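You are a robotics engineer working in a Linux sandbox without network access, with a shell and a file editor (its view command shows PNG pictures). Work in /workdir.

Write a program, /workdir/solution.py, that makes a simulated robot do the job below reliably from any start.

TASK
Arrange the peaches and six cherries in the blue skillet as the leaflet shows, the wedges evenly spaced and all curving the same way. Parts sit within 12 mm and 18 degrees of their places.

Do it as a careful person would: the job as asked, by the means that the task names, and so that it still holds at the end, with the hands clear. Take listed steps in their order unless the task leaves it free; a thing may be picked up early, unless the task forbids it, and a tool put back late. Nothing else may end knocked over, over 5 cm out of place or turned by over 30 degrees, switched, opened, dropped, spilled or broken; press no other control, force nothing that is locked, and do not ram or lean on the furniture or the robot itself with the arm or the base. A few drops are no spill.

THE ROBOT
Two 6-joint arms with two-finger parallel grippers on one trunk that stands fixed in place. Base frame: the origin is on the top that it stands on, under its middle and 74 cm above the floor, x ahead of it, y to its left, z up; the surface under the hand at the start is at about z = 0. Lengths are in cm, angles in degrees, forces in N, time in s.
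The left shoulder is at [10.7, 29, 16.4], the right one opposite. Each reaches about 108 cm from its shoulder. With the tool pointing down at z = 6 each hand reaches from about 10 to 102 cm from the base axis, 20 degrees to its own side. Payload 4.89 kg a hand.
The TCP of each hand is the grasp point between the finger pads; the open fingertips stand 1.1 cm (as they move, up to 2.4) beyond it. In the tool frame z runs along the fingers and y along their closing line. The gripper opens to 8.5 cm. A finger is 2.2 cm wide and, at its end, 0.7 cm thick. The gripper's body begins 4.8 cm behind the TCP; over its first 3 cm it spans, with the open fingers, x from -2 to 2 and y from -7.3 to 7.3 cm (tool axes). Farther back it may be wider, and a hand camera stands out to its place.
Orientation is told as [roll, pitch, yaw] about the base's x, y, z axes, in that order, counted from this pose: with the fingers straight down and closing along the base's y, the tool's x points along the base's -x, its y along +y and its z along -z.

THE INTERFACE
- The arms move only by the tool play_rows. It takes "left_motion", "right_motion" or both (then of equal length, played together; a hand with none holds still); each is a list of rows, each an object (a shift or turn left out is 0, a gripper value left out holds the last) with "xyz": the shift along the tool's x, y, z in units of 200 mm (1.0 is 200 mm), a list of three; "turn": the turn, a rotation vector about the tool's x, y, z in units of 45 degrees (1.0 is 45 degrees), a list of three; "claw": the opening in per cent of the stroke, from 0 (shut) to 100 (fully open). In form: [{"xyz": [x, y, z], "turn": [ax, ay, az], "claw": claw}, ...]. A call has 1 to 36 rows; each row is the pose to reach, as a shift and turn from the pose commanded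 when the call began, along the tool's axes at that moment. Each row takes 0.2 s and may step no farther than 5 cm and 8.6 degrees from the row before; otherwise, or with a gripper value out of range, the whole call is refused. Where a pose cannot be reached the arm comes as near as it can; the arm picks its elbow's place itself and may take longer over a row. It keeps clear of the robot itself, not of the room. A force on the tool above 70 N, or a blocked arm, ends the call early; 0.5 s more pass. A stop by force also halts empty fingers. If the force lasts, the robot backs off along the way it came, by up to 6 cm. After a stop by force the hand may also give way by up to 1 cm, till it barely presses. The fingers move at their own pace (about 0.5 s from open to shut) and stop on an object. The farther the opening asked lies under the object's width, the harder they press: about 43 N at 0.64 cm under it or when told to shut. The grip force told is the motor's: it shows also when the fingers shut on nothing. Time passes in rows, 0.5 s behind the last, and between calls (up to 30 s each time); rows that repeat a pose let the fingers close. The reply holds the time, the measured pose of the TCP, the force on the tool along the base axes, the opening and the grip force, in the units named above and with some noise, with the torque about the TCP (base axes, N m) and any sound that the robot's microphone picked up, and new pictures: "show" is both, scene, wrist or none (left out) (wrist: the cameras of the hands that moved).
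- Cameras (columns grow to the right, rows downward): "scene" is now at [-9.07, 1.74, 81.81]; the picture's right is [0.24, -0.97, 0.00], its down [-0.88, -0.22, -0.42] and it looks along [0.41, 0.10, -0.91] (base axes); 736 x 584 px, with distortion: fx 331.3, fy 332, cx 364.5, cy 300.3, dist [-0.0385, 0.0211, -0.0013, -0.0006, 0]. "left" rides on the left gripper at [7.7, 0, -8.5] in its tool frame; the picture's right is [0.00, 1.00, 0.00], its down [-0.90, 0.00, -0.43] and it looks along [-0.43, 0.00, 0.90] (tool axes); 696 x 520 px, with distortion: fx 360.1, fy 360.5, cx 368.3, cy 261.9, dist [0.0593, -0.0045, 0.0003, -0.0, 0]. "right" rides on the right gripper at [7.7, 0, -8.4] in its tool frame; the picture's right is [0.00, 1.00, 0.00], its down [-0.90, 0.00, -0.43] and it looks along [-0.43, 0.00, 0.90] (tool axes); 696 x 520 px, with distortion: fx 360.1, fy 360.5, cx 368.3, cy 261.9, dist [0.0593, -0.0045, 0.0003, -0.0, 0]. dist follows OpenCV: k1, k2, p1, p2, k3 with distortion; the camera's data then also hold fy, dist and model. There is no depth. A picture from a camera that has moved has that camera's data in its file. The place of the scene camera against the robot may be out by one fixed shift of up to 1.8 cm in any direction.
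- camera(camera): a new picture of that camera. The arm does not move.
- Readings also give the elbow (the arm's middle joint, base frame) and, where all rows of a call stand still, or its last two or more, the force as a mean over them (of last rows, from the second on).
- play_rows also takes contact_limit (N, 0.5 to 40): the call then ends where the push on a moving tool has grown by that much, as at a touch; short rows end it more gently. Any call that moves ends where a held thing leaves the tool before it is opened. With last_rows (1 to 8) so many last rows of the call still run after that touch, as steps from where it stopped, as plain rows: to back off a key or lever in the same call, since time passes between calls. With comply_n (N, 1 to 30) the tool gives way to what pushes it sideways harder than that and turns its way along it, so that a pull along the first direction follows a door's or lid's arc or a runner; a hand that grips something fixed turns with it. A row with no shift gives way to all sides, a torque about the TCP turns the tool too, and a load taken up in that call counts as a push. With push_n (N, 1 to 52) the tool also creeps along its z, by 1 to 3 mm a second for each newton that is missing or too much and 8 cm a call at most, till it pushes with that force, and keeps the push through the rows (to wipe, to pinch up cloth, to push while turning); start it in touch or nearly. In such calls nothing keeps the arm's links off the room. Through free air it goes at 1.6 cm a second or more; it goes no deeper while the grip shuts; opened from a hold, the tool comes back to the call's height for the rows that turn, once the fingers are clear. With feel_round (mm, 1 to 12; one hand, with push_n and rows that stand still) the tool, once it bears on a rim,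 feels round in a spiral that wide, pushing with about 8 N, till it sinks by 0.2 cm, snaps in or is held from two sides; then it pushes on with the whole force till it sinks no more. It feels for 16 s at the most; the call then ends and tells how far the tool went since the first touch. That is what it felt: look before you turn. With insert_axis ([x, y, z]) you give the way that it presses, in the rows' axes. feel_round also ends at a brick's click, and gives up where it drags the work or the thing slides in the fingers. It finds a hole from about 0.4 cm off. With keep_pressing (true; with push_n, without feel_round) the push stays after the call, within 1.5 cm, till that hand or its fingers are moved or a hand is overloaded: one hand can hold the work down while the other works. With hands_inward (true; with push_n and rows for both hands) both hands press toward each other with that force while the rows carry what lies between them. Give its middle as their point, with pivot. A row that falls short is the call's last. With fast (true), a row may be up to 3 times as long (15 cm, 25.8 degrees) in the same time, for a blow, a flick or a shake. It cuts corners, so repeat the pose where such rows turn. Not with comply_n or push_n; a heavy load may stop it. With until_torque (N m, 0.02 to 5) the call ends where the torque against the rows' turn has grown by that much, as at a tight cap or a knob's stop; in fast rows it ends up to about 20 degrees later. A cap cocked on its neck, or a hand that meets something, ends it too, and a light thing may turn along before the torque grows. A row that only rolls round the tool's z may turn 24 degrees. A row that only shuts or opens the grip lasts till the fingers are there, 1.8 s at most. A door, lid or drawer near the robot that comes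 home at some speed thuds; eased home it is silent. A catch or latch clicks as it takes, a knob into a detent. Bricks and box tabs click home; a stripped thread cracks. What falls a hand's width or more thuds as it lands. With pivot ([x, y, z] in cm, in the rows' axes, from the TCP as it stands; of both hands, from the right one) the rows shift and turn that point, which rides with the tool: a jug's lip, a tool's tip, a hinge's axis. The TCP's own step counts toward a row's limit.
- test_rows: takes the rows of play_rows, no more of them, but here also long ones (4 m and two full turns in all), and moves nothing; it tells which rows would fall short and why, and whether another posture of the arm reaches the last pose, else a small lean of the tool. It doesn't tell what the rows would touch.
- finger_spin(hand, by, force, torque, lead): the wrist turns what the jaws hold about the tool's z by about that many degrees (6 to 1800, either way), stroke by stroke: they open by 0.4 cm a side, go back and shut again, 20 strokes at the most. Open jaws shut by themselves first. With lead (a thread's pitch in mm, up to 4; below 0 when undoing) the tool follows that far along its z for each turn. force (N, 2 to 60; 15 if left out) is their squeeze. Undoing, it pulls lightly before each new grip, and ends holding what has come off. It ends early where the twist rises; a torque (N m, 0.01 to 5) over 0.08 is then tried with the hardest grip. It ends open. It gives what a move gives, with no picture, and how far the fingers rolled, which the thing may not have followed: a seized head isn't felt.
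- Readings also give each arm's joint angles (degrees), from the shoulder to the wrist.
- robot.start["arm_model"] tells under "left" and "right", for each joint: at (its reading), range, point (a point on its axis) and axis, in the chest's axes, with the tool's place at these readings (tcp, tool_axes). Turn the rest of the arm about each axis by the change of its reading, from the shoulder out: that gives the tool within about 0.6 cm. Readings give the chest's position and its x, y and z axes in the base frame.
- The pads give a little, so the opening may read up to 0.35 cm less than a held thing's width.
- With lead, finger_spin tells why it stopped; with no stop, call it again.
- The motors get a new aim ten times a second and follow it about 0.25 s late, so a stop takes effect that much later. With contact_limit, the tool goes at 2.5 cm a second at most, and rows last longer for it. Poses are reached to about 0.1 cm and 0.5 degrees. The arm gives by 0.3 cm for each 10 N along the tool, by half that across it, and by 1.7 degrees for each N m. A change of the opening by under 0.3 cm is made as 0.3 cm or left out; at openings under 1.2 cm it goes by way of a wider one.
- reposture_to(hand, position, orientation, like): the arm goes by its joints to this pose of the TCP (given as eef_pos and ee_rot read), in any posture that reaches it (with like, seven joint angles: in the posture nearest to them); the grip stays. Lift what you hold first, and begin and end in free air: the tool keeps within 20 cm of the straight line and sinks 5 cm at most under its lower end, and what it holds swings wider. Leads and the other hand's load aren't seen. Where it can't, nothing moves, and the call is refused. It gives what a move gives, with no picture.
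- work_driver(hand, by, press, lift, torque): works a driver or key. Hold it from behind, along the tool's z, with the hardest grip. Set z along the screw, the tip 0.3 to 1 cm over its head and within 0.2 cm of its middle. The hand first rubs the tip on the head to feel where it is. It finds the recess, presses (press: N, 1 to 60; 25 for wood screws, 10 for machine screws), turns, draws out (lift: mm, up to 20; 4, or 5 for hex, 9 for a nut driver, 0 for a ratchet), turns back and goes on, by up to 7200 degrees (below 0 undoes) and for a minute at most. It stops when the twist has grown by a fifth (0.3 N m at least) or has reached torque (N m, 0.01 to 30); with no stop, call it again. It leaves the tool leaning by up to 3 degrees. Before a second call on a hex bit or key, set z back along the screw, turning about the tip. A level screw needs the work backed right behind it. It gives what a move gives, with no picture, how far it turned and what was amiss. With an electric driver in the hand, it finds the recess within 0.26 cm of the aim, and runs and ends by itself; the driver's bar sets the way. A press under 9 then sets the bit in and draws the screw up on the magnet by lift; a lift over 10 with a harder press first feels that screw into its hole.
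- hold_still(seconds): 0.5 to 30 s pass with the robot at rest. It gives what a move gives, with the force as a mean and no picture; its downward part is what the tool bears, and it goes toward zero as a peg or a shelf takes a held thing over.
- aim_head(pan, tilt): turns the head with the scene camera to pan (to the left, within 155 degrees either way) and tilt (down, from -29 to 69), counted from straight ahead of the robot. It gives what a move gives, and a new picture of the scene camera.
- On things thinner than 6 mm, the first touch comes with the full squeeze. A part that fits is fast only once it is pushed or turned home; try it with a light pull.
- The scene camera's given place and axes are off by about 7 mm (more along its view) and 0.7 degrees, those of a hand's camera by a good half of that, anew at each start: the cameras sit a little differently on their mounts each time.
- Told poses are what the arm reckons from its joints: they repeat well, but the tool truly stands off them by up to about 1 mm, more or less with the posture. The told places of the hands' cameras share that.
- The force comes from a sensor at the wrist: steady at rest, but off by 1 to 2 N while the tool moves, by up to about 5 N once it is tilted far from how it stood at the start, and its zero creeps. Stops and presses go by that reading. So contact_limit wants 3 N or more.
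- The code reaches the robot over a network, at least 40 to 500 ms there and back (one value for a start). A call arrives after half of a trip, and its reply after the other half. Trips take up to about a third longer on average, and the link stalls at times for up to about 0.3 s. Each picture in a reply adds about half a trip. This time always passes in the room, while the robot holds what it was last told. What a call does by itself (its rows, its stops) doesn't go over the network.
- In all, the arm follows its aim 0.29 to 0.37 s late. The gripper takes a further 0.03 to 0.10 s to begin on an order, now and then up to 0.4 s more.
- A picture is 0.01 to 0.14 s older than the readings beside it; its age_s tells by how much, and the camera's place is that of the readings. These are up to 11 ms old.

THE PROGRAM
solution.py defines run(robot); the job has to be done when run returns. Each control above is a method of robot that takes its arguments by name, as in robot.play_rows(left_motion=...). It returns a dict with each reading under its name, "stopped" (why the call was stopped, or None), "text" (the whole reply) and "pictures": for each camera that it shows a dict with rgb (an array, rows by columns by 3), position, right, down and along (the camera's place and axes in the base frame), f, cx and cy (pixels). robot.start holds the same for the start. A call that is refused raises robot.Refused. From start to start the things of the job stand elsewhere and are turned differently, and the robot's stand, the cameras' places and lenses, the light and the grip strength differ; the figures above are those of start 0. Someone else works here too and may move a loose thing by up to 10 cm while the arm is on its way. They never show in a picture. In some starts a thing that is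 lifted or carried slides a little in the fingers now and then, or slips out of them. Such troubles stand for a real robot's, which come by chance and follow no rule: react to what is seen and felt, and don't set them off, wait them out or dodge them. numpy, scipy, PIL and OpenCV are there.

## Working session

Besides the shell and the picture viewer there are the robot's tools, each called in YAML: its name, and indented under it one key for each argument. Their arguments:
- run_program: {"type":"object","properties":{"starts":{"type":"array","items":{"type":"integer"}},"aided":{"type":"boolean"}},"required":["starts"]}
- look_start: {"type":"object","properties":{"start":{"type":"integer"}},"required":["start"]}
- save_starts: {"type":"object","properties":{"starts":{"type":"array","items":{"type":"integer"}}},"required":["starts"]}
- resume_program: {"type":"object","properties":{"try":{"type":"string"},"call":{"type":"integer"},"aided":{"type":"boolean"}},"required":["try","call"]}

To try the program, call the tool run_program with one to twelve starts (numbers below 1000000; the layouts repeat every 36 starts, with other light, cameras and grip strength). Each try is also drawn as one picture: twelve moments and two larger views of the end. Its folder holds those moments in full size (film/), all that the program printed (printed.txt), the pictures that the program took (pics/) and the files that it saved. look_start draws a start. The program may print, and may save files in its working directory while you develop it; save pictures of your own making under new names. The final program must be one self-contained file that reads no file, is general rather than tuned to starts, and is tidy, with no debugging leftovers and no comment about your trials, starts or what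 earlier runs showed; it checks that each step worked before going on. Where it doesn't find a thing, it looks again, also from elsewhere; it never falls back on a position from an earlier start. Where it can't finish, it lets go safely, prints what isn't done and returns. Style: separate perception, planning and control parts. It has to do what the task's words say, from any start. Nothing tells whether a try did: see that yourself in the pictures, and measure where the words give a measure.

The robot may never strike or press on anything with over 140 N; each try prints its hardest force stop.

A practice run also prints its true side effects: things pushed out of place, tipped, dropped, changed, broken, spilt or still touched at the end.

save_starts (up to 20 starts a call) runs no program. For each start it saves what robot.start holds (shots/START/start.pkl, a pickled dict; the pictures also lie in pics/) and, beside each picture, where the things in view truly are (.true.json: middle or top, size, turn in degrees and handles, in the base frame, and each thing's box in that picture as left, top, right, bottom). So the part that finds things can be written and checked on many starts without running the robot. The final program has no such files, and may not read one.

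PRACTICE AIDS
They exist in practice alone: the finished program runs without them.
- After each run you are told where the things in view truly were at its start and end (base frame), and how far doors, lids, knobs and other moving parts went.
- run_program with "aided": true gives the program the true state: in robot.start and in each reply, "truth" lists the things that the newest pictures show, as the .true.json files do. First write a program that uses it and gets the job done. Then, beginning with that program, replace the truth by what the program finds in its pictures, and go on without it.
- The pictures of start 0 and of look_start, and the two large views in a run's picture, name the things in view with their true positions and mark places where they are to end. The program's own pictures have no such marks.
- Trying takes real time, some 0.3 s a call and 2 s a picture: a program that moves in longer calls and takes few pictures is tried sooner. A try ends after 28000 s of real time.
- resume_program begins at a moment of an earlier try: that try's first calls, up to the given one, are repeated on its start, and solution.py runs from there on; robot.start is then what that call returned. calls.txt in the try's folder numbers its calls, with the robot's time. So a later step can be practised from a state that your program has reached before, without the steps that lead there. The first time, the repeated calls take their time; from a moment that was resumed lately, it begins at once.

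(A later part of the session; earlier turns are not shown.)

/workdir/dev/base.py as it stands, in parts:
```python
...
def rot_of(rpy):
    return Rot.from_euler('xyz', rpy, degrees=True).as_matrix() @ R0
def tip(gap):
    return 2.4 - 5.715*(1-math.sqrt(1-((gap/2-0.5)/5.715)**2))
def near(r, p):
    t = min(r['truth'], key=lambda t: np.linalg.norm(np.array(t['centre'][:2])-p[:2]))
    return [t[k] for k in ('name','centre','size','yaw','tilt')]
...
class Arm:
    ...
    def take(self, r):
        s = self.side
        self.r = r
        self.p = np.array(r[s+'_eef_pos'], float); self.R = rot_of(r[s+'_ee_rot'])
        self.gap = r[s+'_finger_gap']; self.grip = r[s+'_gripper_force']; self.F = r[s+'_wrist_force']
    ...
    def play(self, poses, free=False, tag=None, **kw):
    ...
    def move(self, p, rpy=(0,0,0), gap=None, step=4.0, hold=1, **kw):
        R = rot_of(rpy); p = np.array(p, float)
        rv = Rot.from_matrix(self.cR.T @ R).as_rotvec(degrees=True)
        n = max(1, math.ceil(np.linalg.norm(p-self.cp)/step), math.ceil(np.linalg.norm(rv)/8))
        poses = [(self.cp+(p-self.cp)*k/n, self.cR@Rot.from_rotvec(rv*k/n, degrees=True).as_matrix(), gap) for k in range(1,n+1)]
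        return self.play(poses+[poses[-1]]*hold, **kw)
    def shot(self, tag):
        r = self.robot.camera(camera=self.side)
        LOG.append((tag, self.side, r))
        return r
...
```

View /workdir/tmp/a.png

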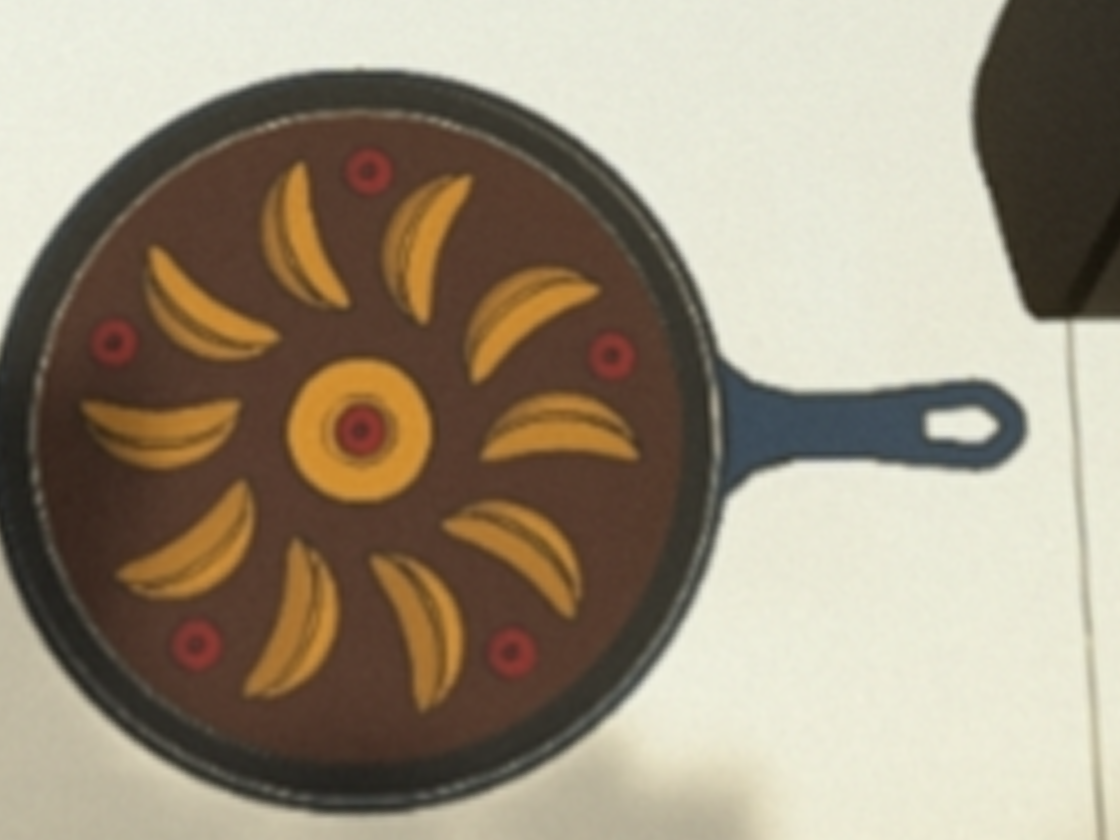

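View /workdir/tmp/b.png

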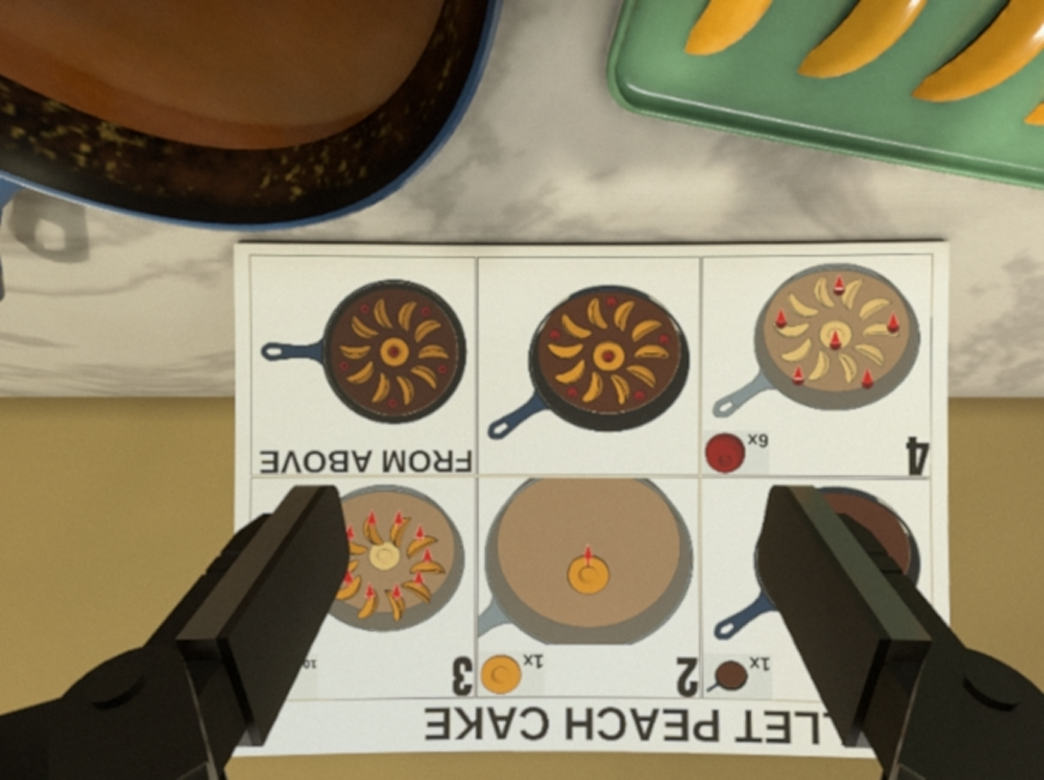

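```bash
cd /workdir; for d in 009_start0 009_start13 010_start0 010_start13 010_start15 011_start15; do echo == $d; cat runs/$d/printed.txt | cut -c1-330 | head -24; done
```

```text
== 009_start0
RES -25 0.1 1.70:0.0/1 1.64:0.0/1 1.58:0.6/1 1.52:1.8/0 1.52:2.6/1 1.52:2.6/1 1.52:1.1/1 1.52:0.7/1 1.52:1.4/1 1.52:1.2/1 1.52:2.4/1 1.52:0.7/2 1.52:2.5/1 1.52:2.0/1 1.52:2.3/1
RES -25 0.1 1.70:0.0/1 1.64:0.0/1 1.58:1.2/1 1.52:2.8/1 1.52:1.8/1 1.52:1.3/1 1.52:3.1/1 1.52:2.7/1 1.52:2.4/1 1.52:2.2/1 1.52:2.8/1 1.52:2.8/1 1.52:2.1/2 1.52:2.4/1 1.52:1.7/1
RES -25 0.1 1.70:0.0/0 1.64:0.1/1 1.58:1.7/1 1.58:1.8/1 1.58:1.8/1 1.58:1.0/1 1.58:0.6/1 1.58:0.0/1 1.58:1.0/0 1.58:0.6/0 1.58:1.3/1 1.58:1.7/1 1.58:0.6/1 1.58:2.0/1
l None err [0.18 0.22 0.5 ] gap 1.35 grip 0.0 F [0.4, 1.1, 5.0] stopped in row 2 (left hand): the held thing left the tool; the commanded pose is now the 
RES -25 0.35 1.70:0.1/0 1.64:0.1/1 1.58:0.0/1 1.52:0.1/1 1.46:1.0/0 1.40:1.3/0 1.34:0.0/5! 1.28:0.1/15 1.22:0.3/0
RES -25 0.35 1.70:0.0/1 1.64:0.1/1 1.58:0.0/1 1.52:0.1/1 1.46:1.4/1 1.40:3.3/1 1.40:3.0/1 1.40:1.3/1 1.40:2.7/1 1.40:1.3/1 1.40:1.9/1 1.40:1.3/1 1.40:1.9/2 1.40:1.5/1 1.40:3.0/1 1.40:2.2/1 1.40:2.9/1
RES -25 0.35 1.70:0.1/1 1.64:0.1/1 1.58:0.1/1 1.52:0.0/1 1.46:1.9/1 1.46:1.1/2 1.46:0.1/1 1.46:0.7/1 1.46:2.0/1 1.46:0.5/1 1.46:0.8/1 1.46:1.1/1 1.46:1.3/1 1.46:1.0/1 1.46:0.7/1 1.46:0.1/1
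RES -33 0.1 1.70:0.1/1 1.64:0.4/1 1.58:0.7/1 1.52:0.7/1 1.46:1.7/2 1.46:2.1/2 1.46:6.3/4 1.46:1.8/1 1.46:2.1/2 1.46:1.6/1 1.46:1.0/1 1.46:2.5/3 1.46:1.2/2 1.46:1.3/2 1.46:2.0/2 1.46:1.5/1
RES -33 0.1 1.70:0.0/0 1.64:0.0/1 1.58:0.1/1 1.52:0.3/1 1.46:1.6/2 1.46:1.4/2 1.46:1.9/2 1.46:1.8/2 1.46:1.2/2 1.46:1.2/1 1.46:1.7/3 1.46:0.9/2 1.46:0.8/1 1.46:1.8/2 1.46:1.7/3 1.46:0.4/2
RES -33 0.3 1.70:0.3/1 1.64:0.0/1 1.58:0.1/1 1.52:0.0/1 1.46:0.1/1 1.40:0.6/1 1.34:1.1/2 1.28:2.0/5 1.28:0.2/2 1.28:0.1/1 1.28:0.3/1 1.28:0.4/1 1.28:0.1/1 1.28:0.2/1 1.28:0.0/1 1.28:0.2/0 1.28:0.5/2 1.28:1.0/3 1.28:0.5/2
RES -33 0.3 1.70:0.0/0 1.64:0.1/0 1.58:0.0/0 1.52:0.2/1 1.46:0.1/0 1.40:0.3/1 1.34:0.5/1 1.28:0.9/3 1.22:2.3/4 1.22:6.0/8 1.22:0.1/1 1.22:0.0/1 1.22:0.1/1 1.22:0.0/1 1.22:0.0/1 1.22:0.2/1 1.22:0.2/1 1.22:0.1/1 1.22:0.0/1 1.22:0.1/1
END [25, 25, 25, 56, 25, 25, 25, 25, 25, 25]
== 009_start13
RES -25 0.1 1.70:0.1/0 1.64:0.0/1 1.58:1.1/0 1.52:2.6/0 1.46:1.9/1 1.40:3.9/0 1.40:3.0/1 1.40:4.8/1 1.40:4.3/1 1.40:3.0/1 1.40:4.6/1 1.40:4.6/1 1.40:3.6/1 1.40:4.5/1 1.40:4.3/1 1.40:3.2/1 1.40:4.7/1
l None err [-0.04 -0.05  0.03] gap 1.48 grip 0.0 F [-0.9, -0.6, 1.4] stopped in row 2 (left hand): the held thing left the tool; the commanded pose is now the 
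RES -25 0.1 1.70:0.7/2 1.64:1.5/2 1.58:2.0/2 1.52:2.7/2 1.46:3.6/2 1.46:3.4/2 1.46:5.0/2 1.46:3.6/2 1.46:3.3/2 1.46:3.5/2 1.46:2.8/2 1.46:0.0/1! 1.46:0.1/2 1.46:0.1/1 1.46:0.0/1 1.46:0.0/1
RES -25 0.1 1.70:0.6/1 1.64:0.2/1 1.58:1.8/1 1.52:1.8/1 1.46:3.6/1 1.46:3.6/1 1.46:2.9/1 1.46:4.0/1 1.46:3.6/1 1.46:3.7/2 1.46:2.8/1 1.46:4.4/1 1.46:3.0/1 1.46:2.5/1 1.46:4.4/1 1.46:2.9/1
l None err [-0.01  0.05 -0.04] gap 1.4 grip 1.1 F [-0.6, -0.4, 0.6] stopped in row 2 (left hand): the held thing left the tool; the commanded pose is now the 
RES -25 0.35 1.70:0.1/2 1.64:0.2/2 1.58:0.0/2 1.52:0.0/2 1.46:0.1/2 1.40:1.7/2 1.34:3.6/2 1.34:2.6/2 1.34:2.2/2 1.34:2.4/2 1.34:2.3/2 1.34:1.1/1! 1.34:0.6/1 1.34:2.1/1 1.34:0.3/1 1.34:1.7/0 1.34:0.7/1 1.34:1.0/1
RES -25 0.35 1.70:0.1/1 1.64:0.0/0 1.58:0.1/1 1.52:0.2/1 1.46:1.6/1 1.40:1.1/1 1.34:3.6/2 1.34:1.8/1 1.34:3.2/1 1.34:2.7/1 1.34:2.1/1 1.34:3.6/1 1.34:2.5/1 1.34:2.4/1 1.34:2.9/1 1.34:1.9/1 1.34:2.6/1 1.34:2.0/1
l None err [ 0.09 -0.01  0.08] gap 1.44 grip 1.0 F [-0.4, -0.6, 2.9] stopped in row 2 (left hand): the held thing left the tool; the commanded pose is now the 
RES -25 0.35 1.70:0.0/2 1.64:0.1/1 1.58:0.0/1 1.52:0.0/1 1.46:0.7/1 1.40:1.0/3! 1.34:2.1/2 1.28:3.9/1 1.28:3.6/2 1.28:3.2/1 1.28:3.7/1 1.28:4.1/2 1.28:3.9/1 1.28:2.4/1 1.28:3.1/2 1.28:2.6/1 1.28:4.6/1 1.28:4.0/2 1.28:2.2/4
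l None err [-0.01 -0.05 -0.  ] gap 1.36 grip 1.5 F [-0.5, -2.3, 3.1] stopped in row 2 (left hand): the held thing left the tool; the commanded pose is now the 
RES -33 0.1 1.70:0.0/1 1.64:0.0/1 1.58:0.7/2 1.52:1.2/2 1.46:1.5/2 1.40:2.6/4 1.34:3.8/5 1.34:2.8/3 1.34:2.6/4 1.34:3.3/3 1.34:4.0/2 1.34:2.7/4 1.34:2.6/4 1.34:1.5/3! 1.34:0.6/2 1.34:1.3/2 1.34:0.8/2 1.34:0.6/2
l None err [ 0.   -0.01  0.04] gap 1.4 grip 0.8 F [-0.4, -0.9, 1.9] stopped in row 2 (left hand): the held thing left the tool; the commanded pose is now the 
RES -33 0.1 1.70:0.1/1 1.64:0.7/2 1.58:0.7/2 1.52:1.2/2 1.46:1.7/3 1.40:1.9/3 1.34:4.5/3 1.34:0.8/2! 1.34:0.5/2 1.34:1.1/3 1.34:1.0/2 1.34:1.4/2 1.34:0.3/2 1.34:1.3/2 1.34:1.0/1 1.34:1.1/2 1.34:0.8/3 1.34:1.6/3
RES -33 0.3 1.70:0.0/1 1.64:0.1/1 1.58:0.0/1 1.52:0.1/1 1.46:0.1/1 1.40:1.4/2 1.34:1.0/4 1.28:2.5/5 1.22:1.6/4
RES -33 0.3 1.70:0.2/1 1.64:0.0/1 1.58:0.1/1 1.52:0.1/1 1.46:0.1/2 1.40:1.1/2 1.34:1.0/3 1.28:1.1/3 1.22:2.1/4
END [25, 20, 25, 23, 25, 25, 23, 23, 25, 25]
== 010_start0
RES -25 0.15 0 cycle 1.72:0.0 1.67:0.0 1.62:0.8 1.62:0.0 1.62:0.1 1.62:0.2 1.62:0.1
RES -25 0.15 0.12 cycle 1.72:0.0 1.67:0.1 1.62:0.0 1.57:0.5 1.52:0.9 1.40:0.0 1.40:0.0 1.40:0.1 1.40:0.1
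RES -25 0.15 0 cycle 1.72:0.0 1.67:0.0 1.62:0.9 1.62:0.0 1.62:0.0 1.62:0.0 1.62:0.0
RES -25 0.15 0.12 cycle 1.72:0.0 1.67:0.0 1.62:0.1 1.57:0.5 1.52:1.0 1.40:0.1 1.40:0.0 1.40:0.0 1.40:0.1
RES -25 0.15 0 cycle 1.72:0.0 1.67:0.0 1.62:0.2 1.57:0.2 1.52:1.9 1.52:0.0 1.52:0.1 1.52:0.0 1.52:0.0
l None err [-0.01 -0.02 -0.  ] gap 1.39 grip 0.0 F [0.1, -0.2, 0.8] stopped in row 36 (left hand): the held thing left the tool; the commanded pose is now the
RES -25 0.15 0.12 cycle 1.72:0.0 1.67:0.1 1.62:0.7 1.57:0.3 1.52:1.1 1.40:4.6 1.40:0.0!
RES -25 0.15 0 cycle 1.72:0.1 1.67:0.0 1.62:0.1 1.57:2.1 1.57:0.1 1.57:1.2 1.57:0.7 1.57:1.4
RES -25 0.15 0.12 cycle 1.72:0.1 1.67:1.1 1.55:1.8 1.55:1.9 1.55:1.7 1.55:1.4
RES -25 0.15 0 cycle 1.72:0.0 1.67:0.1 1.62:0.1 1.57:2.0 1.57:0.6 1.57:1.4 1.57:0.1 1.57:1.9
l None err [ 0.02 -0.03 -0.  ] gap 1.45 grip 0.0 F [0.0, -0.5, 0.6] stopped in row 36 (left hand): the held thing left the tool; the commanded pose is now the
RES -25 0.15 0.12 cycle 1.72:0.1 1.67:0.0 1.62:1.0 1.50:2.1 1.50:2.4 1.50:2.5 1.50:0.0!
END [25, 21, 25, 21, 21, 21, 25, 25, 25, 20]
== 010_start13
RES -25 0.15 0.12 cycle 1.72:0.1 1.67:0.0 1.62:0.9 1.50:2.8 1.50:3.3 1.50:2.1 1.50:2.9
RES -25 0.15 0 cycle 1.72:0.1 1.67:0.1 1.62:0.1 1.57:1.2 1.57:0.3 1.57:0.4 1.57:1.7 1.57:1.7
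l None err [-0.03  0.05 -0.  ] gap 1.44 grip 0.3 F [0.0, -0.2, 1.5] stopped in row 36 (left hand): the held thing left the tool; the commanded pose is now the
RES -25 0.15 0.12 cycle 1.72:0.1 1.67:0.1 1.62:0.2 1.57:1.1 1.45:2.5 1.45:0.3!
RES -25 0.15 0 cycle 1.72:0.1 1.67:0.0 1.62:0.1 1.57:1.3 1.57:2.1 1.57:0.4 1.57:0.3 1.57:0.4
RES -25 0.15 0.12 cycle 1.72:0.0 1.67:0.0 1.62:0.4 1.57:0.9 1.45:3.5 1.45:3.0 1.45:3.0 1.45:2.8
RES -25 0.15 0 cycle 1.72:0.0 1.67:0.1 1.62:0.0 1.57:1.1 1.57:0.9 1.57:1.7 1.57:0.3 1.57:0.1
RES -25 0.15 0.12 cycle 1.72:0.1 1.67:0.1 1.62:0.6 1.57:2.3 1.45:4.0 1.45:3.0 1.45:3.0 1.45:3.2
RES -25 0.15 0 cycle 1.72:0.0 1.67:0.8 1.67:0.0 1.67:0.2 1.67:0.0 1.67:0.0
RES -25 0.15 0.12 cycle 1.72:0.2 1.67:0.1 1.62:0.0 1.57:1.3 1.45:0.1 1.45:0.4 1.45:0.1 1.45:0.1
RES -25 0.15 0 cycle 1.72:0.1 1.67:0.1 1.62:1.0 1.62:1.2 1.62:1.1 1.62:0.5 1.62:1.5
END [25, 25, 23, 25, 25, 25, 25, 25, 23, 25]
== 010_start15
['peach wedge', [35.1, 52.8, 1.1], [6.2, 2.6, 2.1], -2.0, 25]
RES -25 0.15 0 carry 1.72:0.2 1.67:0.0 1.62:0.0 1.57:0.6 1.52:1.6 1.52:0.1 1.52:0.0 1.52:0.0 1.52:0.1 1.52:0.1 1.52:0.1 1.52:0.4
l None err [ 0.05  0.01 -0.04] gap 1.44 grip 0.9 F [-0.1, 0.1, 0.0] stopped in row 2 (left hand): the held thing left the tool; the commanded pose is now the 
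['peach wedge', [34.9, 47.3, 1.1], [6.2, 2.6, 2.1], 2.0, 23]
RES -25 0.15 0.06 carry 1.72:0.0 1.67:0.5 1.62:0.2 1.57:0.2 1.52:1.5 1.46:0.9! 1.46:0.0 1.46:0.1 1.46:0.1 1.46:0.1 1.46:0.1 1.46:0.1 1.46:0.1
['peach wedge', [34.7, 41.9, 1.1], [6.2, 2.6, 2.1], -8.0, 25]
RES -25 0.15 0 carry 1.72:0.0 1.67:0.0 1.62:0.1 1.57:1.0 1.57:0.0 1.57:0.0 1.57:0.1 1.57:0.1 1.57:0.0 1.57:0.0 1.57:0.0
['peach wedge', [34.2, 31.2, 1.1], [6.2, 2.6, 2.1], 3.0, 25]
RES -25 0.15 0.06 carry 1.72:0.0 1.67:0.1 1.62:0.2 1.57:0.8 1.51:1.9 1.51:1.8 1.51:0.0 1.51:0.1 1.51:0.0 1.51:0.1 1.51:0.0 1.51:0.0
['peach wedge', [34.2, 30.8, 1.1], [6.2, 2.6, 2.1], 0.0, 25]
RES -25 0.15 0 carry 1.72:0.4 1.67:0.1 1.62:0.5 1.57:1.2 1.57:0.1 1.57:0.0 1.57:0.0 1.57:0.0 1.57:0.0 1.57:0.1 1.57:0.4
['peach wedge', [44.4, 52.5, 2.6], [6.2, 2.6, 2.1], -8.0, 24]
RES -25 0.15 0.06 carry 1.72:0.0 1.67:0.0 1.62:0.0 1.57:0.4 1.52:1.9 1.46:2.3 1.46:2.8 1.46:3.0 1.46:2.5 1.46:2.6 1.46:2.5 1.46:2.9 1.46:2.5
['peach wedge', [44.1, 46.9, 1.1], [6.2, 2.6, 2.1], 3.0, 25]
RES -25 0.15 0 carry 1.72:0.1 1.67:0.3 1.62:0.1 1.57:0.3 1.52:1.1 1.52:0.1 1.52:0.1 1.52:0.1 1.52:0.0 1.52:0.1 1.52:0.2 1.52:0.6
['peach wedge', [43.9, 41.6, 2.7], [6.2, 2.6, 2.1], -5.0, 24]
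RES -25 0.15 0.06 carry 1.72:0.1 1.67:0.3 1.62:0.0 1.57:1.2 1.51:2.4 1.51:2.2 1.51:2.7 1.51:2.8 1.51:3.0 1.51:2.1 1.51:2.4 1.51:2.5
['peach wedge', [43.7, 36.0, 1.1], [6.2, 2.6, 2.1], -5.0, 25]
RES -25 0.15 0 carry 1.72:0.1 1.67:0.1 1.62:0.0 1.57:0.8 1.57:0.0 1.57:0.1 1.57:0.1 1.57:0.0 1.57:0.0 1.57:0.0 1.57:0.1
['peach wedge', [43.5, 30.5, 2.6], [6.2, 2.6, 2.1], 3.0, 24]
RES -25 0.15 0.06 carry 1.72:0.1 1.67:0.0 1.62:0.0 1.57:0.5 1.52:2.4 1.46:2.8 1.46:2.4 1.46:2.8 1.46:2.8 1.46:2.9 1.46:3.0 1.46:2.3 1.46:3.1
END [25, 23, 25, 25, 25, 25, 25, 25, 25, 25]
== 011_start15
l shut err [ 0.02 -0.01  0.05] gap 0.0 grip 22.2 F [0.2, 0.2, -0.7] 
RES small [(1.95, 2.0), (1.9, 2.0), (1.85, 2.0), (1.8, 1.68), (1.75, 1.68), (1.7, 1.68), (1.65, 1.68), (1.6, 1.68), (2.5, 2.48), (2.34, 2.48), (2.0, 2.0), (1.8, 1.68), (1.55, 1.68), (1.26, 1.28)]
l None err [-0.    0.02  0.06] gap 1.2 grip 0.2 F [0.0, 0.1, -0.5] stopped in row 4 (left hand): the held thing left the tool; the commanded pose is now the 
RES -20 0.15 0.03 1.85:0.0/1 1.80:0.0/0 1.75:0.0/0 1.70:0.1/0 1.65:0.7/1 1.60:2.2/2 1.57:8.0/2 1.57:7.6/3 1.57:8.3/2 1.57:8.1/2 1.57:0.2/-0! 1.57:3.8/8
l None err [ 0.03 -0.06 -0.19] gap 1.41 grip 0.0 F [0.3, 0.2, -0.1] stopped in row 3 (left hand): the held thing left the tool; the commanded pose is now the 
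RES -20 0.15 -0.05 1.85:0.0/-0 1.80:0.0/1 1.75:0.0/1 1.70:0.1/-0 1.65:1.3/0 1.70:3.7/3 1.70:4.1/2 1.70:4.5/3 1.70:4.1/3 1.70:0.0/-0! 1.70:1.5/3
l None err [-0.02 -0.02 -0.02] gap 1.31 grip 0.1 F [0.0, -0.5, -0.1] stopped in row 4 (left hand): the held thing left the tool; the commanded pose is now the 
RES -20 0.15 0.03 1.85:0.1/0 1.80:0.1/0 1.75:0.5/0 1.70:0.3/0 1.65:1.0/2 1.62:5.1/3 1.62:5.6/3 1.62:5.5/3 1.62:5.7/2 1.62:0.1/-0! 1.62:2.1/5
l None err [-0.02 -0.02 -0.06] gap 1.25 grip 0.0 F [0.1, -0.1, -0.4] stopped in row 4 (left hand): the held thing left the tool; the commanded pose is now the 
RES -20 0.15 -0.05 1.85:0.0/0 1.80:0.1/0 1.75:0.0/0 1.70:0.2/1 1.65:0.6/1 1.60:0.8/0 1.65:7.2/1 1.65:7.5/1 1.65:7.7/1 1.65:7.8/1 1.65:0.0/-0! 1.65:3.0/7
l None err [-0.03  0.    0.04] gap 1.25 grip 0.1 F [0.2, -0.3, -0.5] stopped in row 4 (left hand): the held thing left the tool; the commanded pose is now the 
RES -20 0.15 0.03 1.85:0.0/0 1.80:0.1/0 1.75:0.1/0 1.70:0.1/0 1.65:0.2/1 1.60:1.0/1 1.57:6.5/2 1.57:6.7/2 1.57:6.6/2 1.57:5.8/2 1.57:0.1/-0! 1.57:1.7/5
l None err [ 0.02 -0.01  0.05] gap 1.28 grip 0.1 F [0.5, 0.1, -0.3] stopped in row 4 (left hand): the held thing left the tool; the commanded pose is now the 
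RES -20 0.15 -0.05 1.85:0.0/0 1.80:0.1/0 1.75:0.1/1 1.70:0.1/1 1.65:0.3/0 1.60:1.5/0 1.65:6.9/1 1.65:7.4/2 1.65:6.7/1 1.65:7.3/2 1.65:0.1/-0! 1.65:3.9/5
RES -20 0.15 0.03 1.85:0.0/0 1.80:0.1/0 1.75:0.1/0 1.70:0.0/0 1.65:0.8/1 1.62:6.2/2 1.62:5.9/2 1.62:6.2/2 1.62:6.4/2 1.62:4.0/-0 1.62:2.7/5
l None err [-0.01  0.02 -0.17] gap 1.31 grip 0.0 F [0.1, -0.1, -0.1] stopped in row 3 (left hand): the held thing left the tool; the commanded pose is now the 
RES -20 0.15 -0.05 1.85:0.0/0 1.80:0.1/0 1.75:0.0/0 1.70:0.2/0 1.65:0.7/1 1.60:1.9/3 1.65:5.8/3 1.65:5.8/4 1.65:6.2/3 1.65:5.8/3 1.65:0.0/-0! 1.65:2.3/5
l None err [ 0.01  0.01 -0.12] gap 1.31 grip 0.0 F [0.3, 0.0, -0.3] stopped in row 3 (left hand): the held thing left the tool; the commanded pose is now the 
RES -20 0.15 0.03 1.85:0.0/0 1.80:0.0/1 1.75:0.0/0 1.70:0.7/1 1.65:1.1/1 1.62:3.7/3 1.62:3.8/3 1.62:4.4/3 1.62:4.0/3 1.62:0.0/-0! 1.62:1.6/4
RES -20 0.15 -0.05 1.85:0.0/1 1.80:0.0/1 1.75:0.0/0 1.70:0.3/1 1.65:0.8/0 1.70:7.7/1 1.70:7.5/1 1.70:7.8/1 1.70:8.2/1 1.70:4.9/-1 1.70:4.6/2
END [25, 24, 25, 25, 24, 25, 25, 25, 24, 25]
```

```bash
cd /workdir; cat dev/e6.py; cat dev/e7.py; head -12 runs/011_start0/calls.txt | cut -c1-250
```

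```text
def wedges(robot, cases):
    L = Arm(robot,'left')
    T = robot.start['truth']
    L.move(L.p+[0,0,8],free=True); L.move([36,28,20],free=True)
    W = [t for t in T if t['name']=='peach wedge']
    for t, (phi,h,top) in zip(W, cases):
        c = np.array(t['centre']); y = t['yaw']
        rpy=(phi,0,y); R=rot_of(rpy); ey=np.array([-math.sin(math.radians(y)),math.cos(math.radians(y)),0])
        def tcp(g):
            mid = np.array([c[0],c[1],0])+ey*0.4
            mid[2] = 0.5+h+(g/2+0.7)*abs(math.sin(math.radians(phi)))
            return mid - R[:,2]*tip(g)
        L.move(tcp(3.2)+[0,0,3],rpy,gap=3.2,free=True)
        L.move(tcp(3.2),rpy,step=1)
        p=tcp(1.6)
        L.play([(tcp(3.2),R,2.2),(tcp(2.2),R,2.2),(p,R,2.2),(p,R,2.2)])
        out=[]; g=1.7; n=0
        while n<12 and g>1.2:
            r=L.play([(p,R,g+0.36),(p,R,g)])
            out.append('%.2f:%.1f/%.0f%s'%(g,L.grip,L.F[2],'!' if r['stopped'] else ''))
            if n==0 and L.grip<top: g-=0.06
            else: n+=1
        L.play([(p,R,2.2),(tcp(2.8),R,2.8),(tcp(2.8)+[0,0,1],R),(tcp(2.8)+[0,0,4],R)])
        print('RES',phi,h,' '.join(out))
    L.move([36,28,20]); r=L.shot('end')
    print('END',[near(r,np.array(t['centre']))[-1] for t in W])
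def run(robot):
    x = robot.start['left_eef_pos'][0]
    if abs(x-55.7)<0.1: wedges(robot,[(-25,0.1,1.5)]*3+[(-25,0.35,1.5)]*3+[(-33,0.1,1.5)]*2+[(-33,0.3,1.5)]*2)
    else: wedges(robot,[(-25,0.1,3.5)]*3+[(-25,0.35,3.5)]*3+[(-33,0.1,3.5)]*2+[(-33,0.3,3.5)]*2)
def wedges(robot, cases):
    L = Arm(robot,'left')
    T = robot.start['truth']
    L.move(L.p+[0,0,8],free=True); L.move([36,28,20],free=True)
    W = [t for t in T if t['name']=='peach wedge']
    for t, (phi,h,extra,mode) in zip(W, cases):
        c = np.array(t['centre']); y = t['yaw']
        rpy=(phi,0,y); R=rot_of(rpy); ey=np.array([-math.sin(math.radians(y)),math.cos(math.radians(y)),0])
        def tcp(g):
            mid = np.array([c[0],c[1],0])+ey*0.4
            mid[2] = 0.5+h+(g/2+0.7)*abs(math.sin(math.radians(phi)))
            return mid - R[:,2]*tip(g)
        L.move(tcp(3.2)+[0,0,3],rpy,gap=3.2,free=True)
        L.move(tcp(3.2),rpy,step=1)
        p=tcp(1.6)
        L.play([(tcp(3.2),R,2.2),(tcp(2.2),R,2.2),(p,R,2.2),(p,R,2.2)])
        out=[]; g=1.72
        def note(r): out.append('%.2f:%.1f%s'%(g,L.grip,'!' if r['stopped'] else ''))
        while g>1.2:
            note(L.play([(p,R,g+0.36),(p,R,g)]))
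            if L.grip>0.7: break
            g-=0.05
        g-=extra
        if mode=='cycle':
            e=R[:,0]*0.02
            for k in range(4):
                r=L.play([(p+e,R,g+0.36),(p,R,g),(p-e,R,g)]*12); note(r)
                if r['stopped']: break
        else:
            if extra: note(L.play([(p,R,g+0.36),(p,R,g)]))
            note(L.move(p+[0,0,4],rpy,step=1))
            for k in range(2):
                note(L.move(p+[4,-10,8],(phi,0,y-60))); note(L.move(p+[0,0,8],rpy))
            note(L.move(p+[0,0,1.5],rpy,step=2)); print(near(L.shot('x'),c))
            note(L.move(p+[0,0,0.15],rpy,step=0.5))
        L.play([(p+[0,0,0.15],R,2.2),(tcp(2.8),R,2.8),(tcp(2.8)+[0,0,1],R),(tcp(2.8)+[0,0,4],R)])
        print('RES',phi,h,extra,mode,' '.join(out))
    L.move([36,28,20]); r=L.shot('end')
    print('END',[near(r,np.array(t['centre']))[-1] for t in W])
def run(robot):
    x = robot.start['left_eef_pos'][0]
    if abs(x-55.7)<0.1: wedges(robot,[(-25,0.15,0,'cycle'),(-25,0.15,0.12,'cycle')]*5)
    elif abs(x-53.47)<0.1: wedges(robot,[(-25,0.15,0.12,'cycle'),(-25,0.15,0,'cycle')]*5)
    else: wedges(robot,[(-25,0.15,0,'carry'),(-25,0.15,0.06,'carry')]*5)
1 1.6 s play_rows
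2 4.2 s play_rows
3 5.3 s play_rows
4 6.3 s play_rows
5 7.4 s play_rows
6 9.1 s play_rows
7 10.2 s play_rows
8 11.2 s play_rows
9 12.2 s play_rows
10 13.3 s play_rows
11 14.6 s play_rows
12 15.7 s play_rows
```

```bash
cd /workdir; cat dev/e4.py | head -50; for d in 006_start0 007_start0 007_start3; do echo == $d; cat runs/$d/printed.txt | cut -c1-260 | head -22; done
```

```text
def wedges(robot, cases):
    L = Arm(robot,'left')
    T = robot.start['truth']
    L.move(L.p+[0,0,8],free=True); L.move([36,28,20],free=True)
    W = [t for t in T if t['name']=='peach wedge']
    for t, (phi,h,g) in zip(W, cases):
        c = np.array(t['centre']); y = t['yaw']
        rpy=(phi,0,y); R=rot_of(rpy); ey=np.array([-math.sin(math.radians(y)),math.cos(math.radians(y)),0])
        def tcp(g):
            mid = np.array([c[0],c[1],0])+ey*0.3
            mid[2] = 0.5+h+(g/2+0.7)*abs(math.sin(math.radians(phi)))
            return mid - R[:,2]*tip(g)
        L.move(tcp(3.2)+[0,0,3],rpy,gap=3.2,free=True)
        L.move(tcp(3.2),rpy,step=1)
        L.play([(tcp(3.2),R,2.2),(tcp(2.2),R,2.2),(tcp(2.2),R,2.2),(tcp(g),R,2.2),(tcp(g),R,2.2),(tcp(g),R,g),(tcp(g),R,g)])
        a=(L.gap,L.grip,L.F[2],round(L.p[2]-tcp(g)[2],2))
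        L.move(tcp(g)+[0,0,3],rpy,step=1)
        b=(L.gap,L.grip)
        L.play([(tcp(g)+[0,0,1],R),(tcp(g)+[0,0,0.1],R),(tcp(g)+[0,0,0.1],R),(tcp(g)+[0,0,0.2],R,2.8),(tcp(2.8)+[0,0,1],R),(tcp(2.8)+[0,0,4],R)])
        print('RES',phi,h,g,'closed',a,'lifted',b)
    L.move([36,28,20]); r=L.shot('end')
    for t in W: print('END',t['centre'],t['yaw'],near(r,np.array(t['centre'])))
def others(robot):
    A = Arm(robot,'right'); T = robot.start['truth']
    A.move(A.p+[0,0,8],free=True); A.move([30,-8,20],free=True,gap=0)
    A.move([32,-8,4.6],free=True)
    A.move([32,-8,2.6],step=0.08,contact_limit=3,tag='caramel'); print(A.p)
    A.move([32,-8,12],free=True)
    C=[t for t in T if t['name']=='candied cherry']
    H=[t for t in T if t['name']=='peach half'][0]
    for t,top,g0,h in [(H,4,5.9,0.8)]+[(c,f,2.1,0.2) for c,f in zip(C,(2,5,9,15,25))]:
        c=np.array(t['centre']); p=np.array([c[0],c[1],0.5+h+tip(g0-0.3)]); R=rot_of((0,0,0))
        A.move([c[0],c[1],12],gap=g0+1,free=True); A.move(p+[0,0,2],free=True); A.move(p,step=1)
        for g in np.arange(g0,0.5,-0.08):
            A.play([(p,R,g+0.4)]*2+[(p,R,g)]*2,tag='g%.2f'%g)
            if A.grip>top: break
        A.move(p+[0,0,3],step=1,tag='lift'); print(near(A.shot('lift'),c))
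        A.move(p+[0,0,0.05],step=1); A.move(p,gap=g0+0.6); A.move(p+[0,0,6],free=True); print(c,near(A.shot('after'),c))
def run(robot):
    x = robot.start['left_eef_pos'][0]
    if abs(x-55.7)<0.1: wedges(robot,[(-25,0.05,g) for g in (1.7,1.6,1.5,1.4,1.3,1.2,1.1)]+[(-30,0.05,g) for g in (1.5,1.35,1.2)])
    elif abs(x-56.76)<0.1: wedges(robot,[(-25,0.25,g) for g in (1.5,1.4,1.3,1.2,1.1)]+[(-30,0.25,g) for g in (1.4,1.3,1.2,1.1,1.0)])
    else: others(robot)
    dump()
== 006_start0
wedge [34.2 37.   1.1] -8.0 phi 0 h 0.02
l down err [-0.03  0.02  0.02] gap 3.63 grip 0.2 F [0.3, 0.2, 1.6] 
l g2.47 err [-0.01  0.01 -0.  ] gap 2.44 grip 0.2 F [0.7, -0.4, 0.9] 
l g2.39 err [-0.01  0.01  0.01] gap 2.38 grip 0.5 F [0.2, -0.6, 0.8] 
l g2.31 err [-0.    0.01  0.02] gap 2.41 grip 1.1 F [0.3, -0.3, 0.9] 
l g2.23 err [0.02 0.   0.13] gap 2.28 grip 1.8 F [0.3, -0.3, 3.8] 
l g2.15 err [0.02 0.01 0.11] gap 2.28 grip 3.3 F [-0.4, 0.5, 3.7] 
['peach wedge', [34.3, 37.1, 1.1], [6.2, 2.6, 2.1], -8.0, 27]
l lift err [ 0.02  0.   -1.46] gap 2.11 grip 0.1 F [0.6, -0.1, -0.2] stopped in row 3 (left hand): the held thing left the tool; the commanded pose is now the 
l back err [-0.03  0.03 -0.02] gap 2.11 grip 0.2 F [0.6, -0.2, 0.1] 
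['peach wedge', [34.3, 37.0, 1.1], [6.2, 2.6, 2.1], -8.0, 25]
l down err [0.01 0.   0.11] gap 2.24 grip 2.3 F [-0.2, -0.9, 5.7] 
['peach wedge', [34.3, 37.1, 1.1], [6.2, 2.6, 2.1], -8.0, 25]
wedge [33.1 31.6  1.1] -18.0 phi -8 h 0.05
l down err [-0.02 -0.02 -0.06] gap 3.6 grip 0.0 F [0.5, -0.2, 1.2] 
l g2.47 err [-0.03 -0.03 -0.09] gap 2.48 grip 0.0 F [0.3, -0.4, 1.0] 
l g2.39 err [-0.03 -0.03 -0.09] gap 2.41 grip 0.1 F [0.2, -0.1, 0.7] 
l g2.31 err [-0.03 -0.03 -0.09] gap 2.28 grip 0.0 F [0.5, -0.1, 0.6] 
l g2.23 err [-0.04 -0.04 -0.08] gap 2.21 grip 0.1 F [0.8, -0.1, 0.6] 
l g2.15 err [-0.04 -0.04 -0.07] gap 2.11 grip 0.3 F [0.8, -0.4, 0.7] 
l g2.07 err [-0.05 -0.04 -0.07] gap 2.11 grip 0.0 F [0.7, 0.0, 0.6] 
l g1.99 err [-0.03 -0.04  0.02] gap 1.95 grip 5.7 F [0.9, -0.4, 2.0] 
== 007_start0
RES -25 0.05 1.7 closed (1.72, 0.1, 0.6, np.float64(0.01)) lifted (1.72, 0.1)
RES -25 0.05 1.6 closed (1.65, 0.2, 0.8, np.float64(0.05)) lifted (1.65, 0.1)
l None err [-0.03 -0.04  0.05] gap 1.49 grip 0.2 F [0.6, -0.1, 0.4] stopped in row 7 (left hand): the held thing left the tool; the commanded pose is now the 
RES -25 0.05 1.5 closed (1.49, 0.2, 0.4, np.float64(0.05)) lifted (1.49, 0.1)
RES -25 0.05 1.4 closed (1.58, 6.9, 1.6, np.float64(0.02)) lifted (1.58, 6.7)
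RES -25 0.05 1.3 closed (1.52, 8.4, 4.6, np.float64(0.08)) lifted (1.52, 8.3)
RES -25 0.05 1.2 closed (1.45, 10.7, 3.8, np.float64(0.06)) lifted (1.45, 11.4)
RES -25 0.05 1.1 closed (1.32, 10.7, 5.0, np.float64(0.03)) lifted (1.32, 10.9)
RES -30 0.05 1.5 closed (1.55, 2.6, 3.8, np.float64(0.04)) lifted (1.52, 2.3)
RES -30 0.05 1.35 closed (1.49, 7.2, 3.1, np.float64(0.07)) lifted (1.49, 7.4)
RES -30 0.05 1.2 closed (1.45, 10.8, 3.3, np.float64(0.11)) lifted (1.45, 10.1)
END [35.4, 42.4, 1.1] -12.0 ['peach wedge', [35.4, 42.3, 1.1], [6.2, 2.6, 2.1], -13.0, 25]
END [34.2, 37.0, 1.1] -8.0 ['peach wedge', [34.3, 36.8, 1.1], [6.2, 2.6, 2.1], -9.0, 25]
END [33.1, 31.6, 1.1] -18.0 ['peach wedge', [33.1, 31.7, 1.1], [6.2, 2.6, 2.1], -18.0, 19]
END [31.9, 26.2, 1.1] -9.0 ['peach wedge', [32.0, 26.2, 1.1], [6.2, 2.6, 2.1], -10.0, 25]
END [30.7, 20.9, 1.1] -11.0 ['peach wedge', [30.7, 20.8, 1.1], [6.2, 2.6, 2.1], -12.0, 24]
END [44.4, 40.4, 1.1] -18.0 ['peach wedge', [44.4, 40.4, 1.1], [6.2, 2.6, 2.1], -18.0, 22]
END [43.2, 35.0, 1.1] -7.0 ['peach wedge', [43.2, 34.8, 1.1], [6.2, 2.6, 2.1], -8.0, 21]
END [42.1, 29.6, 1.1] -15.0 ['peach wedge', [42.0, 29.4, 1.1], [6.2, 2.6, 2.1], -15.0, 25]
END [40.9, 24.3, 1.1] -15.0 ['peach wedge', [40.8, 24.2, 1.1], [6.2, 2.6, 2.1], -15.0, 25]
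END [39.7, 18.9, 1.1] -7.0 ['peach wedge', [39.7, 18.7, 1.1], [6.2, 2.6, 2.1], -7.0, 24]
== 007_start3
RES -25 0.25 1.5 closed (1.55, 1.3, 1.6, np.float64(0.03)) lifted (1.55, 2.0)
RES -25 0.25 1.4 closed (1.48, 1.7, 0.8, np.float64(0.08)) lifted (1.48, 1.3)
RES -25 0.25 1.3 closed (1.51, 6.1, 0.9, np.float64(0.04)) lifted (1.51, 5.9)
RES -25 0.25 1.2 closed (1.15, 0.1, 0.8, np.float64(3.15)) lifted (1.15, 0.1)
RES -25 0.25 1.1 closed (1.04, 0.1, 0.8, np.float64(1.61)) lifted (1.04, 0.2)
RES -30 0.25 1.4 closed (1.44, 0.1, 1.1, np.float64(0.72)) lifted (1.44, 0.0)
RES -30 0.25 1.3 closed (1.37, 0.1, 0.6, np.float64(0.36)) lifted (1.37, 0.2)
l None err [-0.01 -0.01 -0.33] gap 1.15 grip 0.2 F [-0.9, -0.6, -0.1] stopped in row 3 (left hand): the held thing left the tool; the commanded pose is now the 
RES -30 0.25 1.2 closed (1.3, 2.3, 4.5, np.float64(0.26)) lifted (1.15, 0.2)
RES -30 0.25 1.1 closed (1.44, 9.4, 1.0, np.float64(0.01)) lifted (1.44, 9.7)
RES -30 0.25 1.0 closed (1.48, 11.7, 1.2, np.float64(0.0)) lifted (1.48, 11.8)
END [31.4, 40.1, 1.1] -13.0 ['peach wedge', [31.4, 39.9, 1.1], [6.2, 2.6, 2.1], -14.0, 25]
END [30.2, 34.7, 1.1] -8.0 ['peach wedge', [30.1, 34.5, 1.1], [6.2, 2.6, 2.1], -8.0, 24]
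END [28.9, 29.4, 1.1] -19.0 ['peach wedge', [28.8, 29.2, 1.1], [6.2, 2.6, 2.1], -19.0, 25]
END [27.7, 24.0, 1.1] -9.0 ['peach wedge', [27.7, 24.0, 1.1], [6.2, 2.6, 2.1], -9.0, 25]
END [26.5, 18.6, 1.1] -12.0 ['peach wedge', [26.5, 18.6, 1.1], [6.2, 2.6, 2.1], -12.0, 25]
END [40.4, 38.0, 1.1] -18.0 ['peach wedge', [40.3, 37.9, 1.1], [6.2, 2.6, 2.1], -18.0, 25]
END [39.1, 32.7, 1.1] -7.0 ['peach wedge', [39.1, 32.4, 1.1], [6.2, 2.6, 2.1], -7.0, 25]
END [37.9, 27.3, 1.1] -15.0 ['peach wedge', [37.8, 27.0, 1.1], [6.2, 2.6, 2.1], -15.0, 25]
END [36.7, 21.9, 1.1] -16.0 ['peach wedge', [36.6, 21.7, 1.1], [6.2, 2.6, 2.1], -16.0, 25]
END [35.4, 16.6, 1.1] -7.0 ['peach wedge', [35.4, 16.3, 1.1], [6.2, 2.6, 2.1], -7.0, 25]
```

```bash
cd /workdir; cat > dev/e9.py <<'EOF'
def run(robot):
    L = Arm(robot,'left'); A = Arm(robot,'right')
    def rows(gs):
        return [{'xyz':[0.002*((i+1)%2),0,0],'claw':g/8.5*100} for i,g in enumerate(gs)]
    for name,gs,n in (('small',[1.86,1.5],120),('big',[3.5,1.5],60),('batch',[1.8,1.495,1.495]*4,60)):
        G=[];F=[];T=[]
        for k in range(n):
            r=robot.play_rows(left_motion=rows(gs),right_motion=rows(gs))
            T.append(r['time'])
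            for s in ('left','right'):
                G.append(r[s+'_finger_gap']); F.append(r[s+'_gripper_force'])
        G=np.array(G);F=np.array(F)
        print(name,'gap',dict(zip(*[x.tolist() for x in np.unique(G,return_counts=True)])))
        print('  odd',[(i//2,i%2,G[i].item(),F[i].item()) for i in range(len(G)) if F[i]>0.5 or abs(G[i]-1.5)>0.1])
        print('  dt',np.round(np.percentile(np.diff(T),[0,25,50,75,90,100]),2))
EOF
cat dev/base.py dev/e9.py > solution.py
```

```text
(no output)
```

run_program:
  starts: [0]

```text
start 0: the program ran to its end; ended at 521 s after 240 calls; force stops 0; side effects: none; picture: runs/012_start0/film.png
truly, at the start (base frame, cm): peach wedge middle [35.4, 42.4, 1.1], turned -12.0 degrees; peach wedge middle [34.2, 37.0, 1.1], turned -8.0 degrees; peach wedge middle [33.1, 31.6, 1.1], turned -18.0 degrees; peach wedge middle [31.9, 26.2, 1.1], turned -9.0 degrees; peach wedge middle [30.7, 20.9, 1.1], turned -11.0 degrees; peach wedge middle [44.4, 40.4, 1.1], turned -18.0 degrees; peach wedge middle [43.2, 35.0, 1.1], turned -7.0 degrees; peach wedge middle [42.1, 29.6, 1.1], turned -15.0 degrees; peach wedge middle [40.9, 24.3, 1.1], turned -15.0 degrees; peach wedge middle [39.7, 18.9, 1.1], turned -7.0 degrees; peach half middle [14.7, -14.0, 1.7], turned -54.0 degrees; candied cherry middle [16.3, -20.4, 1.3], turned -54.0 degrees; candied cherry middle [18.9, -24.0, 1.3], turned -4.0 degrees; candied cherry middle [21.4, -27.6, 1.3], turned 46.0 degrees; candied cherry middle [20.2, -17.6, 1.3], turned 96.0 degrees; candied cherry middle [22.8, -21.2, 1.3], turned 146.0 degrees
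truly, at the end (base frame, cm): peach wedge middle [35.4, 42.4, 1.1], turned -12.0 degrees; peach wedge middle [34.2, 37.0, 1.1], turned -8.0 degrees; peach wedge middle [33.1, 31.6, 1.1], turned -18.0 degrees; peach wedge middle [31.9, 26.2, 1.1], turned -9.0 degrees; peach wedge middle [30.7, 20.9, 1.1], turned -11.0 degrees; peach wedge middle [44.4, 40.4, 1.1], turned -18.0 degrees; peach wedge middle [43.2, 35.0, 1.1], turned -7.0 degrees; peach wedge middle [42.1, 29.6, 1.1], turned -15.0 degrees; peach wedge middle [40.9, 24.3, 1.1], turned -15.0 degrees; peach wedge middle [39.7, 18.9, 1.1], turned -7.0 degrees; peach half middle [14.7, -14.0, 1.7], turned -54.0 degrees; candied cherry middle [16.3, -20.4, 1.3], turned -54.0 degrees; candied cherry middle [18.9, -24.0, 1.3], turned -4.0 degrees; candied cherry middle [21.4, -27.6, 1.3], turned 46.0 degrees; candied cherry middle [20.2, -17.6, 1.3], turned 96.0 degrees; candied cherry middle [22.8, -21.2, 1.3], turned 146.0 degrees
small gap {1.45: 45, 1.49: 125, 1.52: 64, 1.55: 6}
  odd []
  dt [1.2 1.5 1.9 2.  2.1 2.3]
big gap {1.45: 14, 1.49: 43, 1.52: 54, 1.55: 9}
  odd []
  dt [1.6 1.6 1.7 1.7 1.7 2.1]
batch gap {1.45: 20, 1.49: 50, 1.52: 49, 1.55: 1}
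  odd []
  dt [3.2  3.2  3.3  3.45 3.9  4.1 ]
```

```bash
cd /workdir; cat > dev/e10.py <<'EOF'
def wedges(robot, cases):
    L = Arm(robot,'left')
    T = robot.start['truth']
    L.move(L.p+[0,0,8],free=True); L.move([36,28,20],free=True,gap=3.2); L.shot('x')
    W = [t for t in T if t['name']=='peach wedge']
    for t, (phi,h,top,step,nb) in zip(W, cases):
        c = np.array(t['centre']); y = t['yaw']
        rpy=(phi,0,y); R=rot_of(rpy); ey=np.array([-math.sin(math.radians(y)),math.cos(math.radians(y)),0])
        def tcp(g):
            mid = np.array([c[0],c[1],0])+ey*0.4
            mid[2] = 0.5+h+(g/2+0.7)*abs(math.sin(math.radians(phi)))
            return mid - R[:,2]*tip(g)
        L.move(tcp(3.2)+[0,0,3],rpy,gap=3.2,free=True)
        L.move(tcp(3.2),rpy,step=1)
        p=tcp(1.6)
        L.play([(tcp(3.2),R,2.2),(tcp(2.2),R,2.2),(p,R,2.2),(p,R,2.2)])
        g=1.65
        while g>1.2:
            L.play([(p,R,g+step),(p,R,g)])
            if L.grip>top: break
            g-=0.05
        out=[]; t0=L.r['time']
        for k in range(60//nb):
            r=L.play([(p,R,g+step),(p,R,g)]*nb)
            out.append('%.2f/%.1f/%.1f%s'%(L.gap,L.grip,r['time']-t0,'!' if r['stopped'] else '')); t0=r['time']
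            if L.grip>12 or L.grip<0.4:
                for j in range(3):
                    L.take(robot.hold_still(seconds=0.5)); out.append('h%.2f/%.1f'%(L.gap,L.grip))
                break
        tr=near(L.r,c)[-1] if L.r.get('truth') else None
        L.play([(p,R,2.2),(tcp(2.8),R,2.8),(tcp(2.8)+[0,0,1],R),(tcp(2.8)+[0,0,4],R)])
        print('RES',phi,h,'g%.2f'%g,nb,k,tr,' '.join(out[-9:]))
    L.move([36,28,20]); r=L.shot('end')
    print('END',[near(r,np.array(t['centre']))[-1] for t in W])
def run(robot):
    wedges(robot,[(-25,0.15,3.5,0.36,1),(-25,0.15,3.5,0.36,3)]*5)
EOF
cat dev/base.py dev/e10.py > solution.py
```

```text
(no output)
```

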